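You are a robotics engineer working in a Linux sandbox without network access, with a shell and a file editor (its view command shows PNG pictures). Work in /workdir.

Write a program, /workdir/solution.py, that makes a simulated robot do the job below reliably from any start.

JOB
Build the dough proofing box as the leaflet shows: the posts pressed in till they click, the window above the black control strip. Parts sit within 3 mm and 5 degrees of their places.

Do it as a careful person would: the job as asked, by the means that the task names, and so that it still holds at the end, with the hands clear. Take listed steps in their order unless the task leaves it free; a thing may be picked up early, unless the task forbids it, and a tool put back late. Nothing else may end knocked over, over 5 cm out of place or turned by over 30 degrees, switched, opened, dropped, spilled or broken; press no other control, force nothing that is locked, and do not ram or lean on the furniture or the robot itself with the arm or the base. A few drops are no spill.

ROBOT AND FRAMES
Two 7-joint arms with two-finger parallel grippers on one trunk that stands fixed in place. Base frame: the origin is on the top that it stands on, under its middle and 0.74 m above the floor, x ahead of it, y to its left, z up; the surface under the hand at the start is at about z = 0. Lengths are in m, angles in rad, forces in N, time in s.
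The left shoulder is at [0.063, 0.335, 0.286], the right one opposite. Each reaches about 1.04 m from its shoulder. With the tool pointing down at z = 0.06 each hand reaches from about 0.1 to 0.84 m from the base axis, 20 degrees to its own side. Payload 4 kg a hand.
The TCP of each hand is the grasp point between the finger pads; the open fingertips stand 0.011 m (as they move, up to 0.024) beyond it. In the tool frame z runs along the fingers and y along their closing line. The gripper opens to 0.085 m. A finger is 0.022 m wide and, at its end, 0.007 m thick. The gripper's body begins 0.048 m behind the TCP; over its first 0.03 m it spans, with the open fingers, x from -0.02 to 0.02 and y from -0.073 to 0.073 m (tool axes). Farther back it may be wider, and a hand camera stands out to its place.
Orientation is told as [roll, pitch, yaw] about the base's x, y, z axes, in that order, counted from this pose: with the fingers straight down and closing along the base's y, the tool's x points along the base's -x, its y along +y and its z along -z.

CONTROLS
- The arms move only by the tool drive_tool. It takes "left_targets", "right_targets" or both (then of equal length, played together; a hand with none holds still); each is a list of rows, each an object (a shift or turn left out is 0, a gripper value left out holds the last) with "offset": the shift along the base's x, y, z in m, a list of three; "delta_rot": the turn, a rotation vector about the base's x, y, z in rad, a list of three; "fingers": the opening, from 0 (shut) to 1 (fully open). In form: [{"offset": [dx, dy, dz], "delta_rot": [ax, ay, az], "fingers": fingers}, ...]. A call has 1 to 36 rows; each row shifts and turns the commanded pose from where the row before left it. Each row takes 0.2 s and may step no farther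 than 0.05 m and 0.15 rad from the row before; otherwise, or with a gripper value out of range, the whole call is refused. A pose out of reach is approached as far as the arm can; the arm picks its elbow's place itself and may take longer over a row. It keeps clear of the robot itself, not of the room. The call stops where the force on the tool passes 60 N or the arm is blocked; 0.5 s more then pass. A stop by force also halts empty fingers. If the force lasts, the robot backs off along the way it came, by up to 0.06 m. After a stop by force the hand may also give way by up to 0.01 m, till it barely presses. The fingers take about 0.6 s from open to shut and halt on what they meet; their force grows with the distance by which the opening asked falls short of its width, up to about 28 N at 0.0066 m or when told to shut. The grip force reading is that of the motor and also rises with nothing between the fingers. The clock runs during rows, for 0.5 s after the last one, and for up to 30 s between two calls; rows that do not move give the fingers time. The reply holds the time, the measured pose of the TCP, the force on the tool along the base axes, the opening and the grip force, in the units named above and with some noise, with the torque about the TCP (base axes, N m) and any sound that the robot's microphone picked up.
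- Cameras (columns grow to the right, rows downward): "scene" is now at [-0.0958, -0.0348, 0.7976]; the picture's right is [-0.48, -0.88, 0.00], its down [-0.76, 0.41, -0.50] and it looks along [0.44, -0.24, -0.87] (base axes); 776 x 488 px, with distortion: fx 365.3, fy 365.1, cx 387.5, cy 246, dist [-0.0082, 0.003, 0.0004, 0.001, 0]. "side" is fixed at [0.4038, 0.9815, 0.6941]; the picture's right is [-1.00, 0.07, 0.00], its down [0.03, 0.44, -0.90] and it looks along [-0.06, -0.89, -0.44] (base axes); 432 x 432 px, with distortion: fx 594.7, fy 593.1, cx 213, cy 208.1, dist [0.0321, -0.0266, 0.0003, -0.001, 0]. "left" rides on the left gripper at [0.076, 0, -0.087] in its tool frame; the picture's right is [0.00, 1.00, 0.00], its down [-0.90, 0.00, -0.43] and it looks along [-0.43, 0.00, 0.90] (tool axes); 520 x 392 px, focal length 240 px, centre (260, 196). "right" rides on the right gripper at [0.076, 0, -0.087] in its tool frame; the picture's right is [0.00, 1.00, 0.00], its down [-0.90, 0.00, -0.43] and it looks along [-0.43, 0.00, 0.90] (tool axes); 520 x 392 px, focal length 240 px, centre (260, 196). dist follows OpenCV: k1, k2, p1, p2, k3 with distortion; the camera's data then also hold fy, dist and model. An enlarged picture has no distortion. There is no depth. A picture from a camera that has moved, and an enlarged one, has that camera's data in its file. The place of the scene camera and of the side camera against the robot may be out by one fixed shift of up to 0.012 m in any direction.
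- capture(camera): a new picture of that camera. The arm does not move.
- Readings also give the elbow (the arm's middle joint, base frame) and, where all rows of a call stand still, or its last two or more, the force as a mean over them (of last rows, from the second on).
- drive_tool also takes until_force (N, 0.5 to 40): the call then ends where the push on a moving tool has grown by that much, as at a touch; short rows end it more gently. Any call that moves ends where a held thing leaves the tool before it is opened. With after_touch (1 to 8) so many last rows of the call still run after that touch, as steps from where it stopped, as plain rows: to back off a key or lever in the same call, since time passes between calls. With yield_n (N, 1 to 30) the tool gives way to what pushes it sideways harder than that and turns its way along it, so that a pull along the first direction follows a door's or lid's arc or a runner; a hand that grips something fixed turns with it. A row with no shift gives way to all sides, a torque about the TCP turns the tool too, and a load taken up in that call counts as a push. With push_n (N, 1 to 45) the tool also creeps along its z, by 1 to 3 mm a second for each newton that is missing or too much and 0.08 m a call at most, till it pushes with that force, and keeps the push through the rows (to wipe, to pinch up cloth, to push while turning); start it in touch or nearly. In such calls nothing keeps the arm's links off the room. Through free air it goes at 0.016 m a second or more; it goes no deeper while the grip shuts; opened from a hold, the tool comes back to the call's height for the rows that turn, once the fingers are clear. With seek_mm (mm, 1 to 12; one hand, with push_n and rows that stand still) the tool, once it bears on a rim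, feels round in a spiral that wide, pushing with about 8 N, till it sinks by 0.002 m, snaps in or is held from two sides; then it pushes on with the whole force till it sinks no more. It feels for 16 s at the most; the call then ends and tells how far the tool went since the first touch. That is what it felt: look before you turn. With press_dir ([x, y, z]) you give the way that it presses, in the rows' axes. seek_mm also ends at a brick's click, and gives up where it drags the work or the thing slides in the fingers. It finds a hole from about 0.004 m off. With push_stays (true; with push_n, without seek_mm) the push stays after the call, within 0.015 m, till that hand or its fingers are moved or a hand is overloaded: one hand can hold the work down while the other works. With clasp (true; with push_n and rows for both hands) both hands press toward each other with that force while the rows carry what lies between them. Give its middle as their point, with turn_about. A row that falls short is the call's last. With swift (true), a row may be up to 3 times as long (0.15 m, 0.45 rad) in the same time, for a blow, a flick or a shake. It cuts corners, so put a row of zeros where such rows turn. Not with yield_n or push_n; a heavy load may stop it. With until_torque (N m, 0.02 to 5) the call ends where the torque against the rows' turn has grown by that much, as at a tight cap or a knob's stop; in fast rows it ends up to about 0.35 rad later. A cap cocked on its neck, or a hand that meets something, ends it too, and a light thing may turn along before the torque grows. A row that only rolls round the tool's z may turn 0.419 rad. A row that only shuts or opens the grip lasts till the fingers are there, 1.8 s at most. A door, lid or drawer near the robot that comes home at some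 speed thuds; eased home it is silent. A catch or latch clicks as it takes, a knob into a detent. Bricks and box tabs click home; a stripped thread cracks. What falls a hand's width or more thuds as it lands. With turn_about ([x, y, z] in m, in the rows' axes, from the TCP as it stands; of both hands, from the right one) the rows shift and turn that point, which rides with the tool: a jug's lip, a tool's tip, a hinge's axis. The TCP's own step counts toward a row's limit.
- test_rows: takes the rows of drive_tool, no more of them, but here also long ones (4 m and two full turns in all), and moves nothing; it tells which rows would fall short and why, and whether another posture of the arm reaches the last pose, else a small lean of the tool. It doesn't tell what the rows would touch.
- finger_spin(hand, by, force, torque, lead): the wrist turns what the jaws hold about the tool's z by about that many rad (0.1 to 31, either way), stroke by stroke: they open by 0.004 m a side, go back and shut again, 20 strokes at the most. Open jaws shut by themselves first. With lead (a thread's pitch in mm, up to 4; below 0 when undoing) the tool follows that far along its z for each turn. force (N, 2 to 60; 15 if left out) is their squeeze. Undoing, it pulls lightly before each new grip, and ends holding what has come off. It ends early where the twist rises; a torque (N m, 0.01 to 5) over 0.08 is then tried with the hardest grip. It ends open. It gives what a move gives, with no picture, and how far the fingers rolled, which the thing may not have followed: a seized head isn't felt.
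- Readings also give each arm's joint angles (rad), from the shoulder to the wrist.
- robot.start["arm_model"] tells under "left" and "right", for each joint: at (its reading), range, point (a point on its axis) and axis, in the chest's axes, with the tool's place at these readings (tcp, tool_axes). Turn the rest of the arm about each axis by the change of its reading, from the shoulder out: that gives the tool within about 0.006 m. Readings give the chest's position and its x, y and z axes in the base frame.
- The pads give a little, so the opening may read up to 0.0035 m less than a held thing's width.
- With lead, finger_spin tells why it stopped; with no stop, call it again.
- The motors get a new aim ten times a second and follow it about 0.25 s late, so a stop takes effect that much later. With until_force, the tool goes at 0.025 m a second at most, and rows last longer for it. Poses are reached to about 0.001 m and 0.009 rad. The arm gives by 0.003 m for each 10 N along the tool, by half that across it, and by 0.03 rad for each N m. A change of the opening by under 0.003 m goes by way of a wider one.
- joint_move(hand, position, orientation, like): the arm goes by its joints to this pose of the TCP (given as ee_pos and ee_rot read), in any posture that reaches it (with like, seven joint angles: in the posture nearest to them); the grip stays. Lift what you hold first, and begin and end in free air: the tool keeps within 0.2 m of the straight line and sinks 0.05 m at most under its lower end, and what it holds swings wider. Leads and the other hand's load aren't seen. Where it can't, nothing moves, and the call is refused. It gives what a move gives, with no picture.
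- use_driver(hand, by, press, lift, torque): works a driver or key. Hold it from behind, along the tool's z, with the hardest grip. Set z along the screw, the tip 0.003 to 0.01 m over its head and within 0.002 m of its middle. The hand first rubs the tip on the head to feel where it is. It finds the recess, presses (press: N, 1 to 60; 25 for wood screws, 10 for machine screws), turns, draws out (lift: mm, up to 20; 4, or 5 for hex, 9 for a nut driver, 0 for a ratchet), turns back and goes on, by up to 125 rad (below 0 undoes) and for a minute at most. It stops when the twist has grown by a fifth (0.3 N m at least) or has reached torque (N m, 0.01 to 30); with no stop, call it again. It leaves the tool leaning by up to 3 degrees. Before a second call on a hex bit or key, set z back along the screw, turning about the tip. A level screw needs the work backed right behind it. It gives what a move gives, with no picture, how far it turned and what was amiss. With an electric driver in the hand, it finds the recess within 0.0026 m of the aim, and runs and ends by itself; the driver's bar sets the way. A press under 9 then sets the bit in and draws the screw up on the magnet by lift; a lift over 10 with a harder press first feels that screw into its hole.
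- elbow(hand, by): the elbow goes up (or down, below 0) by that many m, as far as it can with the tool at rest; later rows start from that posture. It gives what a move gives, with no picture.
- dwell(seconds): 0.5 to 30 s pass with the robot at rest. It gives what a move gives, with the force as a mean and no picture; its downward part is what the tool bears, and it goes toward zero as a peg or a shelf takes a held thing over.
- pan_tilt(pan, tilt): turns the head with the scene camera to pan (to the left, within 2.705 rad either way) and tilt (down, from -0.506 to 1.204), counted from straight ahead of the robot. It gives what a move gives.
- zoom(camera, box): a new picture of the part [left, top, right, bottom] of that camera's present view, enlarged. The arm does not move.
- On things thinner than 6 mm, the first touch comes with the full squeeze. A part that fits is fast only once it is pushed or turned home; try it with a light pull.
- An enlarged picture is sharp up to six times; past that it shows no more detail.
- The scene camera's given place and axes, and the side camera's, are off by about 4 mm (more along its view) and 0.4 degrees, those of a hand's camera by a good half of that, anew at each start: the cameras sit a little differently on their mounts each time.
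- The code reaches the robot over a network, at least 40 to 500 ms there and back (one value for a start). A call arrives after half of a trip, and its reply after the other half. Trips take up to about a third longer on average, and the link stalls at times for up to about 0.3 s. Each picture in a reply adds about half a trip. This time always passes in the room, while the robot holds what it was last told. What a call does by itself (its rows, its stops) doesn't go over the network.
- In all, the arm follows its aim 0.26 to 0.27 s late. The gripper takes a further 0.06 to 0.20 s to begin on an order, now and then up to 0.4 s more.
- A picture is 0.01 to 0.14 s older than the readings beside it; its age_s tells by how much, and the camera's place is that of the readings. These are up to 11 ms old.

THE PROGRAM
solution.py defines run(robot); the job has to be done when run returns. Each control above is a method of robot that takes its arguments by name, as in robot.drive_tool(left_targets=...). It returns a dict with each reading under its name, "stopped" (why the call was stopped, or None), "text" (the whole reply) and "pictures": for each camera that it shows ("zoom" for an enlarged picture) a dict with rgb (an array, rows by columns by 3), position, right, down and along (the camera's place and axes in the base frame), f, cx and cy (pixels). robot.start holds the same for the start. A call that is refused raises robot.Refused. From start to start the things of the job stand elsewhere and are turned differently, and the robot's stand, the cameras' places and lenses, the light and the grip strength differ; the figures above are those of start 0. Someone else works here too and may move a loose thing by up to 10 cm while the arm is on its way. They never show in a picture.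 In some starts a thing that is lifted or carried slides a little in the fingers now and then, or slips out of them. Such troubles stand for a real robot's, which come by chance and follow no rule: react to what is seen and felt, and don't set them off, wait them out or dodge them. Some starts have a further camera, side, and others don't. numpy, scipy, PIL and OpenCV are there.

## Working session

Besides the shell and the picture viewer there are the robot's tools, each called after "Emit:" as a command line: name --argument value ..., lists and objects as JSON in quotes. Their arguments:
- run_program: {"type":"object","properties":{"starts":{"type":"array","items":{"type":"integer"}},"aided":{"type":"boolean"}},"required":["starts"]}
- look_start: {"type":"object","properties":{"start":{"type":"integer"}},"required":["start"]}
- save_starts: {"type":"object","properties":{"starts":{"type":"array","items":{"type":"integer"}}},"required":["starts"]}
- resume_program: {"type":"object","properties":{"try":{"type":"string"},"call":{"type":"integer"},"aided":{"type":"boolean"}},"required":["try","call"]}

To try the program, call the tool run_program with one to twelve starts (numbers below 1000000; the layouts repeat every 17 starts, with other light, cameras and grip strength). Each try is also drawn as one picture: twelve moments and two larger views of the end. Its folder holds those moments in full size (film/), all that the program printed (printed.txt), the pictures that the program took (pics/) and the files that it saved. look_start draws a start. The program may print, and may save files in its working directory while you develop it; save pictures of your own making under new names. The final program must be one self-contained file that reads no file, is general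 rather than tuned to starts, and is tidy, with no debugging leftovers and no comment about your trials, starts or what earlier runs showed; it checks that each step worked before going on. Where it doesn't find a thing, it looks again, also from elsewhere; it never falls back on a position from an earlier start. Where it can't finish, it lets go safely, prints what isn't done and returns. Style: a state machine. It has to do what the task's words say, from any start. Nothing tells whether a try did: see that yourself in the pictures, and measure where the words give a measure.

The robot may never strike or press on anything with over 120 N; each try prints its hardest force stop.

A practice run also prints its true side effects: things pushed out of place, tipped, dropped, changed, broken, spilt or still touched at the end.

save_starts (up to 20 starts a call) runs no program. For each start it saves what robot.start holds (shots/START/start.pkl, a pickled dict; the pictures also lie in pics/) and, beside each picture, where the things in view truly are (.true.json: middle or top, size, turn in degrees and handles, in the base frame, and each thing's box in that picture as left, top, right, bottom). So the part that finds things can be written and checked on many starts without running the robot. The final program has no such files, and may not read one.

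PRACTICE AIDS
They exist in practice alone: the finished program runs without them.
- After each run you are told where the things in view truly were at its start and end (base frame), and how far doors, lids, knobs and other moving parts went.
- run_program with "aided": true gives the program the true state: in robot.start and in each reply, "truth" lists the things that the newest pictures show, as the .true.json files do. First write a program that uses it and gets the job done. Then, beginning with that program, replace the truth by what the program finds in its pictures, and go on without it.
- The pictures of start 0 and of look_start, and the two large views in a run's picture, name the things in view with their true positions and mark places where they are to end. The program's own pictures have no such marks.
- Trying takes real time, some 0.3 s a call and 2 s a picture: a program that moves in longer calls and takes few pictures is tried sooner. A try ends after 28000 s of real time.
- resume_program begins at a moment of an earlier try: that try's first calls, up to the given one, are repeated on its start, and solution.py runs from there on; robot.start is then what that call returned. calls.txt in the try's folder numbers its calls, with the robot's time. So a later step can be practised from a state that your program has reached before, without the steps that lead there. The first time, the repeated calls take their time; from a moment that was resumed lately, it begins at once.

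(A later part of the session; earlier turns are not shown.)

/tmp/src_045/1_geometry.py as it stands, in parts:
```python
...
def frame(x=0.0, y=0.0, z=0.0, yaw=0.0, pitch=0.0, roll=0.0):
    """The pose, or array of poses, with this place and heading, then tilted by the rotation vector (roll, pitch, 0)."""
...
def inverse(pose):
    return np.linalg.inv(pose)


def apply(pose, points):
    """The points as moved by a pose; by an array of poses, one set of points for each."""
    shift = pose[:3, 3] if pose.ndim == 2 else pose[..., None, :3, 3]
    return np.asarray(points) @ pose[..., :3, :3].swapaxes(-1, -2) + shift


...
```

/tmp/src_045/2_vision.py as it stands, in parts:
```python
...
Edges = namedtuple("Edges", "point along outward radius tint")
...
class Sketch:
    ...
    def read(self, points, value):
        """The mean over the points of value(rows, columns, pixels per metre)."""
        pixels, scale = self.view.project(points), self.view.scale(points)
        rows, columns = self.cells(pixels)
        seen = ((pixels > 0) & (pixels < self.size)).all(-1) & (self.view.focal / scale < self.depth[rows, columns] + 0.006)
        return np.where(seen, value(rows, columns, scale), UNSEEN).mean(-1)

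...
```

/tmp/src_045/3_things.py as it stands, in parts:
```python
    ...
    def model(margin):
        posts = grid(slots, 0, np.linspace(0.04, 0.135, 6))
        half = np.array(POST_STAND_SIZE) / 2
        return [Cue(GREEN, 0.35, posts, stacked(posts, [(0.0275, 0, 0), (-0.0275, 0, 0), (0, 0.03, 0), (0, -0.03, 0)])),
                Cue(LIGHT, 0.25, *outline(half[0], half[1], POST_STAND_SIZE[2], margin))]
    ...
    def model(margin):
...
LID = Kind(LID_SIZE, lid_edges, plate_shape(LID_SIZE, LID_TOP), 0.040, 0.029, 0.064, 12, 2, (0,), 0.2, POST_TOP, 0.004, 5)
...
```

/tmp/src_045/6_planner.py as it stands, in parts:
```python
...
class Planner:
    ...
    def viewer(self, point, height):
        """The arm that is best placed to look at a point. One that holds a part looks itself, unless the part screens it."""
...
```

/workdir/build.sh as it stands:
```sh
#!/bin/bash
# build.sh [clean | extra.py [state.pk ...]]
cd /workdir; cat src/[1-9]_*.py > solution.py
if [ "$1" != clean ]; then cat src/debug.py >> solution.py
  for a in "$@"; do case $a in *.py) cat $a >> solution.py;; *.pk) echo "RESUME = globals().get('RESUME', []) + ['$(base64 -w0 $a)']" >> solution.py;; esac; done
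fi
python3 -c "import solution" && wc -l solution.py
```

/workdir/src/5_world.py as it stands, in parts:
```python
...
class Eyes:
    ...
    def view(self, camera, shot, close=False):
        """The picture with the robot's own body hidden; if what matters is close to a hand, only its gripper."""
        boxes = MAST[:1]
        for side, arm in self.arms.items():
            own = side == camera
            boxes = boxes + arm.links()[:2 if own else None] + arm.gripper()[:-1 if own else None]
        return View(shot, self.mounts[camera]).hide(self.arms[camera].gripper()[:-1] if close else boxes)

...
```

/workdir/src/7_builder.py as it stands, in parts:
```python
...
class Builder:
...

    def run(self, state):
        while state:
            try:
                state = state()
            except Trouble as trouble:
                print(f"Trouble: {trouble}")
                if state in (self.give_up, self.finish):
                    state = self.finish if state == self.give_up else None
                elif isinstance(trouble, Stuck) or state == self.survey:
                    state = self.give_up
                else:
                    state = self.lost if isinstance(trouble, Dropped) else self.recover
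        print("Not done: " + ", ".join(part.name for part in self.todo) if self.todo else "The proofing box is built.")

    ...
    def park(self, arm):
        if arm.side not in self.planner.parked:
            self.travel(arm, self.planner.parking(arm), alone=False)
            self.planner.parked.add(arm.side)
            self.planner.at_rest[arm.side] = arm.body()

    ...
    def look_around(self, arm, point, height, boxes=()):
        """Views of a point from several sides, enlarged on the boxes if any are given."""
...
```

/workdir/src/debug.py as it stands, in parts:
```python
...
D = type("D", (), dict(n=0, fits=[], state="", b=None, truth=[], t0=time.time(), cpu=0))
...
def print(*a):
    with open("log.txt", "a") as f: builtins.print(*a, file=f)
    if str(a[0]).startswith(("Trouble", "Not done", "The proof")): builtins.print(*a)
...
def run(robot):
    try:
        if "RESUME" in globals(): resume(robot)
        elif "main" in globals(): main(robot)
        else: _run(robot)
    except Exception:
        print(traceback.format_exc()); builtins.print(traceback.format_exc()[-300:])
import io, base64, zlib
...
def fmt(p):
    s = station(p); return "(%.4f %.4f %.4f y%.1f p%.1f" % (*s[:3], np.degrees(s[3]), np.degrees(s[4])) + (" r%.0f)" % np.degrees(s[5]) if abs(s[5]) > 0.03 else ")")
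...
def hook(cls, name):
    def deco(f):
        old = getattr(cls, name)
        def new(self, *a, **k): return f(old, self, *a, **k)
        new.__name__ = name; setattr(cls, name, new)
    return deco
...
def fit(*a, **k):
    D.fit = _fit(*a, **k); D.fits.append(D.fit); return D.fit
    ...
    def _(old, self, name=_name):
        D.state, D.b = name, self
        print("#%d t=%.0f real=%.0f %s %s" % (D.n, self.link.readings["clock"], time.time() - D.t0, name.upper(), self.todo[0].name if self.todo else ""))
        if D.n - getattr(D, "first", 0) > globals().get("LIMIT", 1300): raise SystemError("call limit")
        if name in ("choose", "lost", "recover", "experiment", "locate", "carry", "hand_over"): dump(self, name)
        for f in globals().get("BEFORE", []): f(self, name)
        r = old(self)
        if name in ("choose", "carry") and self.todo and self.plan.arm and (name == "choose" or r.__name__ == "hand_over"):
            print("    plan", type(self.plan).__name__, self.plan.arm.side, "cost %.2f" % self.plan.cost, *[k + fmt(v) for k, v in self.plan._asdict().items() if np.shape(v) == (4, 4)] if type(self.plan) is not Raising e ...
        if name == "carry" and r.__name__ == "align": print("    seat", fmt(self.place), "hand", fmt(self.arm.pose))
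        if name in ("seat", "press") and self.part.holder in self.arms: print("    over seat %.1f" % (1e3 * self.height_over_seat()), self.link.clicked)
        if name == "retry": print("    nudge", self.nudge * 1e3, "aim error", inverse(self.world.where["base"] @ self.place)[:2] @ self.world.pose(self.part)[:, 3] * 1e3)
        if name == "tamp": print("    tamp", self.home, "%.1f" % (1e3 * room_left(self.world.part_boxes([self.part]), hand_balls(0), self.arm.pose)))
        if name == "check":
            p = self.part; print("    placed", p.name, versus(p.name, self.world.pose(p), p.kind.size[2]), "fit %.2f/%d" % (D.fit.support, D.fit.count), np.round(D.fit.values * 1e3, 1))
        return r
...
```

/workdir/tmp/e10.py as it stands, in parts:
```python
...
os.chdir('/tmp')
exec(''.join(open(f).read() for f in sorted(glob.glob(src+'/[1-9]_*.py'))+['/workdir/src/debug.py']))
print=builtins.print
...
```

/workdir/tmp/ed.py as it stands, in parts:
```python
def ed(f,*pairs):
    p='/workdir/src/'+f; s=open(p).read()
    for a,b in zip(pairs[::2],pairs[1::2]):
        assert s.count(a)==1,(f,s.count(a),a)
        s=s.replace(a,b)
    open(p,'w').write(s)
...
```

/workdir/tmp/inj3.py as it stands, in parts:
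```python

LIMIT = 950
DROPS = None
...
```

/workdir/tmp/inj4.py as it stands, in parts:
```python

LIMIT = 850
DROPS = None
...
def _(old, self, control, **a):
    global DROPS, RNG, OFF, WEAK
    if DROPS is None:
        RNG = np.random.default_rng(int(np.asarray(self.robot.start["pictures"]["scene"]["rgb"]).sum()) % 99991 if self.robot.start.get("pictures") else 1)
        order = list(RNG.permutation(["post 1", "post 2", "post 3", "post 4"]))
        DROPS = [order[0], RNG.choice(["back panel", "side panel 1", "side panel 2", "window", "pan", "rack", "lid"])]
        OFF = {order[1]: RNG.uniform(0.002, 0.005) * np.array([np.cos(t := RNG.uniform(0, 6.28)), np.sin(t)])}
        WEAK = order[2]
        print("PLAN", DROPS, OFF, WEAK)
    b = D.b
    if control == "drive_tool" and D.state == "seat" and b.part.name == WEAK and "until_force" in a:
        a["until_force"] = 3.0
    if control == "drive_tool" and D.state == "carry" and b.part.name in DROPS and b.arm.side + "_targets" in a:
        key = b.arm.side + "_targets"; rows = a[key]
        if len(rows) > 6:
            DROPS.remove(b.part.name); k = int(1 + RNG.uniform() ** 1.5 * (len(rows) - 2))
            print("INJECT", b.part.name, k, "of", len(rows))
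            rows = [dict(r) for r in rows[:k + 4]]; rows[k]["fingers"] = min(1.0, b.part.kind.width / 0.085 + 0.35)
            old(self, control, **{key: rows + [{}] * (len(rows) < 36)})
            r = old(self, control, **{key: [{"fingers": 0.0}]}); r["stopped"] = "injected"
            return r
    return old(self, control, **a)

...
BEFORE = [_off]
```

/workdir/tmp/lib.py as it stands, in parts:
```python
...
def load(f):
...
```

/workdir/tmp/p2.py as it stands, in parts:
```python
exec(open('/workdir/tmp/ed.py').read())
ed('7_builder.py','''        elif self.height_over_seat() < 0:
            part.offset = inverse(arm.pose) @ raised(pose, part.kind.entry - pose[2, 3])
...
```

```bash
cd /workdir; tail -22 runs/046_start1019/calls.txt; ls runs/046_start1019/pics | tail -12; sed -n '/^def edge(/,/^def fit(/p' src/2_vision.py; sed -n '/^def fit(/,/^def [a-z]*(/p' src/2_vision.py
```

```text
342 620.7 s drive_tool
343 621.9 s drive_tool
344 623.5 s drive_tool
345 624.7 s drive_tool
346 627.1 s drive_tool
347 629.7 s drive_tool
348 629.8 s zoom
349 636.0 s drive_tool
350 638.8 s joint_move
351 638.9 s zoom
352 641.1 s drive_tool
353 641.2 s capture
354 642.4 s drive_tool
355 644.4 s drive_tool
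356 645.5 s drive_tool
357 646.5 s drive_tool
358 647.7 s drive_tool
359 649.6 s drive_tool
360 651.7 s drive_tool
361 651.8 s capture
362 659.5 s drive_tool
363 659.6 s capture
374_zoom.json
374_zoom.png
391_zoom.json
391_zoom.png
394_zoom.json
394_zoom.png
396_right.json
396_right.png
404_right.json
404_right.png
406_right.json
406_right.png
def edge(start, end, outward, tint=(0, 0, 0), radius=0.0, spacing=0.005):
    start, end = np.array(start, float), np.array(end, float)
    count = max(2, int(np.linalg.norm(end - start) / spacing))
    points = start + np.outer((np.arange(count) + 0.5) / count, end - start)
    return Edges(points, *[np.tile(np.array(value, float), (count, 1))
                           for value in (unit(end - start), outward, [radius], tint)])


def silhouette(low, high, eye, tint, trim=0.002, radius=0.0, spacing=0.005, keep=lambda outward: True):
    """The edges that outline the box from low to high, as the eye sees it."""
    bounds = np.array([low, high], float)
    facing = np.array([eye < bounds[0], eye > bounds[1]])
    edges = []
    for axis, first, second in itertools.product(range(3), (0, 1), (0, 1)):
        across = [(axis + 1) % 3, (axis + 2) % 3]
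        outward = np.zeros(3)
        outward[across] = 2 * first - 1, 2 * second - 1
        if facing[first, across[0]] != facing[second, across[1]] and keep(outward):
            ends = bounds + np.outer([trim, -trim], np.eye(3)[axis])
            ends[:, across] = bounds[[first, second], across] - radius * outward[across]
            if ends[1, axis] > ends[0, axis]:
                edges.append(edge(*ends, outward, tint, radius, spacing))
    return edges


def moved(model, offset):
    """The edge model of a part that lies at this offset."""
    turn = offset[:3, :3].T
    return lambda eye: [line._replace(point=apply(offset, line.point), along=line.along @ turn, outward=line.outward @ turn)
                        for line in model(apply(inverse(offset), eye))]


def joined(*models):
    return lambda eye: [line for model in models for line in model(eye)]


def trace(view, model, pose, reach, screens):
    """Finds a thing's edges within reach of where its pose puts them.

    Gives the edge points in the thing's frame, the pixels found for them, the edges' normals
    in the picture, and the thing's axis that each edge point runs along: of those found, and of all in view.
    """
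    eye = apply(inverse(pose), view.eye)
    edges = Edges(*map(np.concatenate, zip(*model(eye))))
    side = unit(np.cross(edges.along, edges.point - eye))
    side *= np.sign((side * edges.outward).sum(1, keepdims=True))
    local = edges.point + edges.radius * side
    points = apply(pose, local)
    pixels = view.project(points)
    along = unit(view.project(apply(pose, local + 1e-4 * edges.along)) - pixels)
    normal = along[:, ::-1] * [1, -1]
    normal *= np.sign((normal * (view.project(apply(pose, local + 1e-4 * side)) - pixels)).sum(1, keepdims=True))

    span = np.clip(reach * view.scale(points), 2, 40)[:, None]
    offsets = np.arange(-np.ceil(span.max()) - 2, np.ceil(span.max()) + 2.1, 0.5)
    probes = (pixels[:, None, None] + offsets[:, None] * normal[:, None, None]
              + spread(2.5, 5)[:, None, None] * along[:, None, None])
    profile = sample(np.where(view.hidden[..., None] > 0, np.float32(np.nan), view.rgb), probes).mean(1)
    change, offsets = profile[:, :-4] - profile[:, 4:], offsets[2:-2]
    level = (profile[:, :-4] + profile[:, 4:]).mean(-1) / 2 + 40
    strength = np.where(edges.tint.any(1, keepdims=True), (change * edges.tint[:, None]).sum(-1),
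                        np.linalg.norm(change, axis=-1) / 1.7)
    visible = ~np.isnan(strength[:, np.abs(offsets) <= 2]).any(1) & (first_hit(view.eye, points - view.eye, screens) > 1)
    strength, level = np.nan_to_num(strength), np.nan_to_num(level, nan=1)
    peaks = (strength >= np.roll(strength, 1, 1)) & (strength >= np.roll(strength, -1, 1)) & (np.abs(offsets) <= span)
    merit = np.where(peaks, np.minimum(strength / level, 0.4), 0) * (1 - 0.6 * (offsets / span) ** 2)
    best = merit.argmax(1)
    rows = np.arange(len(best))
    weight = np.maximum(strength - 0.5 * strength[rows, best, None], 0) * (np.abs(offsets - offsets[best, None]) <= 2)
    found = pixels + normal * ((weight @ offsets) / np.maximum(weight.sum(1), 1e-6))[:, None]
    good = visible & (merit[rows, best] > 0.035)
    ways = np.abs(edges.along).argmax(1)
    return local[good], found[good], normal[good], ways[good], ways[visible]


Fit = namedtuple("Fit", "pose values support weakest count seen")
POINTS_ALIKE = 6    # neighbouring edge points share their errors, so about this many count as one


def fit(views, model, pose_of, prior, reaches, screens=()):
def fit(views, model, pose_of, prior, reaches, screens=()):
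    """Adjusts the values that pose_of(values, view) turns into a pose till the model's edges lie on the pictures'.

    prior tells how far each value is expected to be from zero. Of the edge points that
    were seen, count were met; support is their share, weakest the least share along any one axis.
    """
    prior = np.array(prior, float)
    values = np.zeros(len(prior))
    for reach in reaches:
        traces = [trace(view, model, pose_of(values, view), reach, screens) for view in views]
        scales = [view.scale(apply(pose_of(values, view), local)) for view, (local, *_) in zip(views, traces)]

        def misses(trial):
            return np.concatenate([((view.project(apply(pose_of(trial, view), local)) - found) * normal).sum(1) / scale
                                   for view, (local, found, normal, *_), scale in zip(views, traces, scales)])

        def cost(trial):
            error = misses(trial) / (reach / 4)
            return np.concatenate([np.sign(error) * np.sqrt(np.log1p(error ** 2) / POINTS_ALIKE), trial / prior])

        values = least_squares(cost, values, x_scale=prior, max_nfev=20).x
    traced, visible = (np.concatenate(ways) for ways in list(zip(*traces))[3:])
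    met, seen = (np.bincount(ways, minlength=3) for ways in (traced[np.abs(misses(values)) < reaches[-1] / 2], visible))
    support, weakest = met.sum() / max(1, seen.sum()), np.min((met + 1) / (seen + 1))
    return Fit(pose_of(values, views[0]), values, support, weakest, met.sum(), seen.sum())


# What a thing in any pose is found by: its straight edges, and points inside its outline
# that exceed the table by `contrast` in `tint`.
Shape = namedtuple("Shape", "wires inside tint contrast")
SLANTS = 12
UNSEEN = 0.3    # what a point that can't be seen counts for


def slant(lines):
```

View /workdir/runs/046_start1019/film.png

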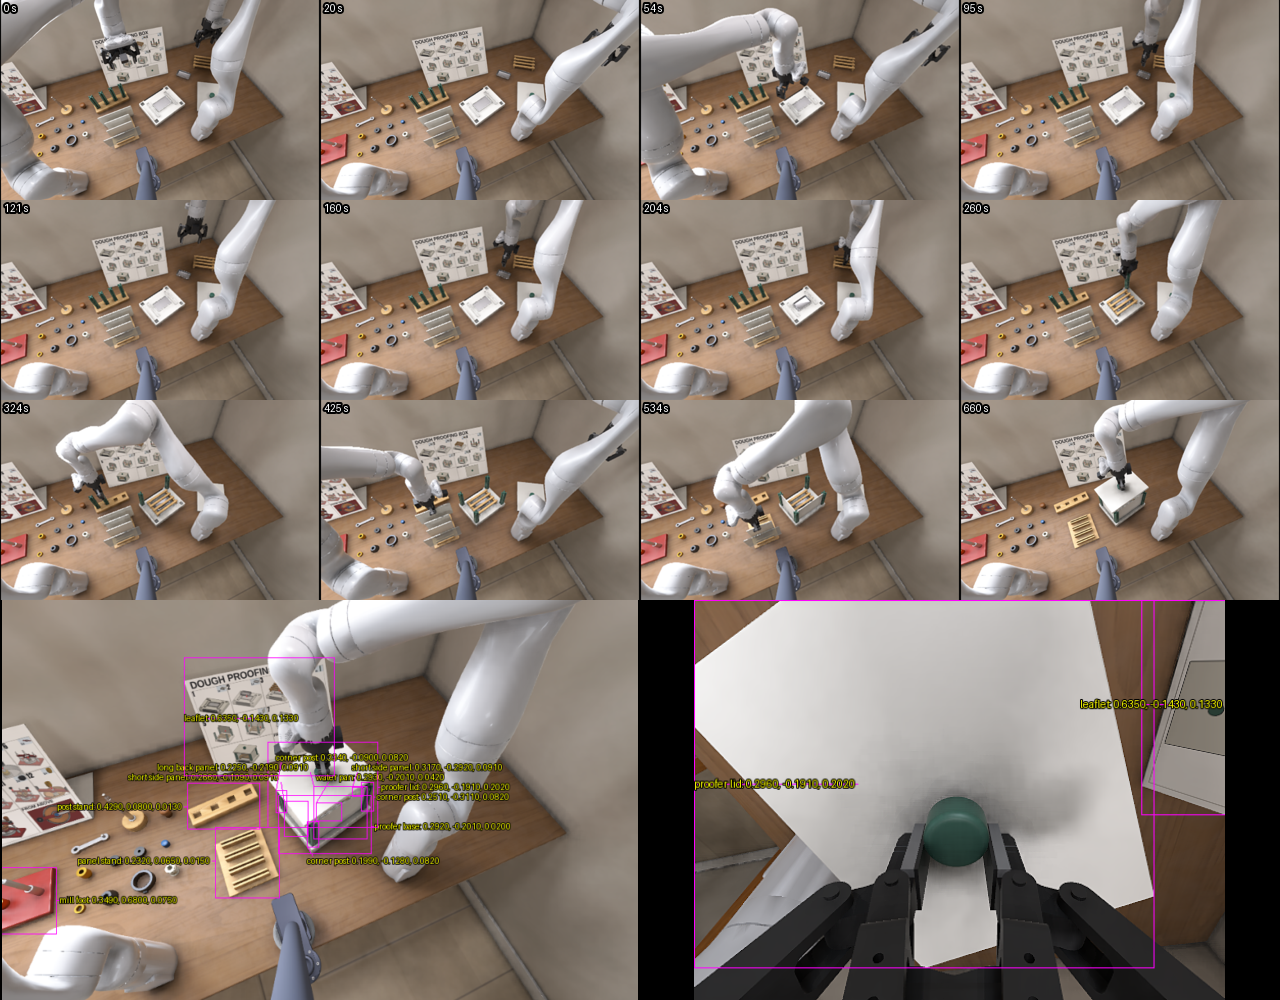

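```bash
cd /workdir; cat > tmp/p3.py <<'E'
exec(open('/workdir/tmp/ed.py').read())
ed('2_vision.py','''    eye = apply(inverse(pose), view.eye)
    edges = Edges(*map(np.concatenate, zip(*model(eye))))
''','''    eye = apply(inverse(pose), view.eye)
    lines = model(eye)
    if not lines:   # the pose puts the eye inside the thing
        return np.zeros((0, 3)), *np.zeros((2, 0, 2)), *np.zeros((2, 0), int)
    edges = Edges(*map(np.concatenate, zip(*lines)))
''')
ed('7_builder.py','''    def run(self, state):
        while state:
            try:
                state = state()
            except Trouble as trouble:
''','''    def run(self, state):
        """Steps through the states. Whatever goes wrong in one leads to a recovery or to a safe end."""
        while state:
            try:
                state = state()
            except Exception as trouble:
''')
E
python3 tmp/p3.py
python3 - <<'E'
exec(open('/workdir/tmp/ed.py').read())
ed('debug.py','''        r = old(self)
        if name in ("choose", "carry") and''','''        try: r = old(self)
        except Trouble: raise
        except Exception:
            print("Trouble: BUG", traceback.format_exc()[-700:]); raise
        if name in ("choose", "carry") and''','raise SystemError("call limit")','raise SystemExit("call limit")','''    except Exception:
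        print(traceback''','''    except BaseException:
        print(traceback''')
E
cat > tmp/q6.py <<'E'
exec(open('/workdir/tmp/lib.py').read())
import json
fs=sorted(glob.glob('/workdir/runs/042_start1001/v*lid_align*')+glob.glob('/workdir/runs/045_*/v*lid_align*'))
s=load(fs[0]); p=s.part; print(fs[0])
# eye inside the lid
pose=frame(*s.v.eye)@frame(z=-0.009)
r=fit([s.v],LID.edges,lambda v,_:pose@frame(*v),(0.005,)*6,(0.008,0.004)); print(r[1:])
# the crashed picture
J=json.load(open('/workdir/runs/046_start1019/pics/406_right.json')); print(J)
E
python3 tmp/q6.py
```

```text
/workdir/runs/045_start102/v451_lid_align_right.pkl
(array([0., 0., 0., 0., 0., 0.]), np.float64(0.0), np.float64(1.0), np.int64(0), np.int64(0))
{'position': [0.3155, -0.1138, 0.3009], 'right': [0.9702, -0.2422, 0.003], 'down': [-0.2033, -0.807, 0.5545], 'along': [-0.1319, -0.5386, -0.8322], 'f': 240.3, 'cx': 260.0, 'cy': 196.0, 'age_s': 0.117}
```

```bash
cd /workdir; python3 - <<'E'
s=open('tmp/inj4.py').read()
s=s.replace('''        print("PLAN", DROPS, OFF, WEAK)
''','''        if any(t["name"] == "proofer base" and np.allclose(t["centre"][:2], (0.292, -0.201), atol=0.002) for t in self.robot.start["truth"]): DROPS, OFF, WEAK = [], {}, None
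        print("PLAN", DROPS, OFF, WEAK)
''').replace('LIMIT = 850','LIMIT = 950')
s+='''
TOURS = [1]
def _tours(b, name):
    if name == "choose" and TOURS and DROPS:
        TOURS.pop()
        for side in (-1, 1):
            point = np.array([RNG.uniform(-0.08, 0.02), side * RNG.uniform(0.05, 0.2), 0.03]); h = RNG.uniform(0.28, 0.35)
            arm = b.planner.viewer(point, h); D.state = "tour"
            try:
                n = len(b.look_around(arm, point, h)); at = fmt(arm.pose); b.park(arm)
                print("INJECT tour", point, arm.side, n, "views, from", at)
            except Trouble as t: print("Trouble: TOUR", point, t)
BEFORE.append(_tours)
@hook(Arm, "back_out")
def _(old, self, *a):
    n = len(self.ways); old(self, *a); print("    #%d back_out" % D.n, self.side, n - len(self.ways), fmt(self.pose))
'''
open('tmp/inj5.py','w').write(s)
E
./build.sh tmp/inj5.py
```

```text
2695 solution.py
```

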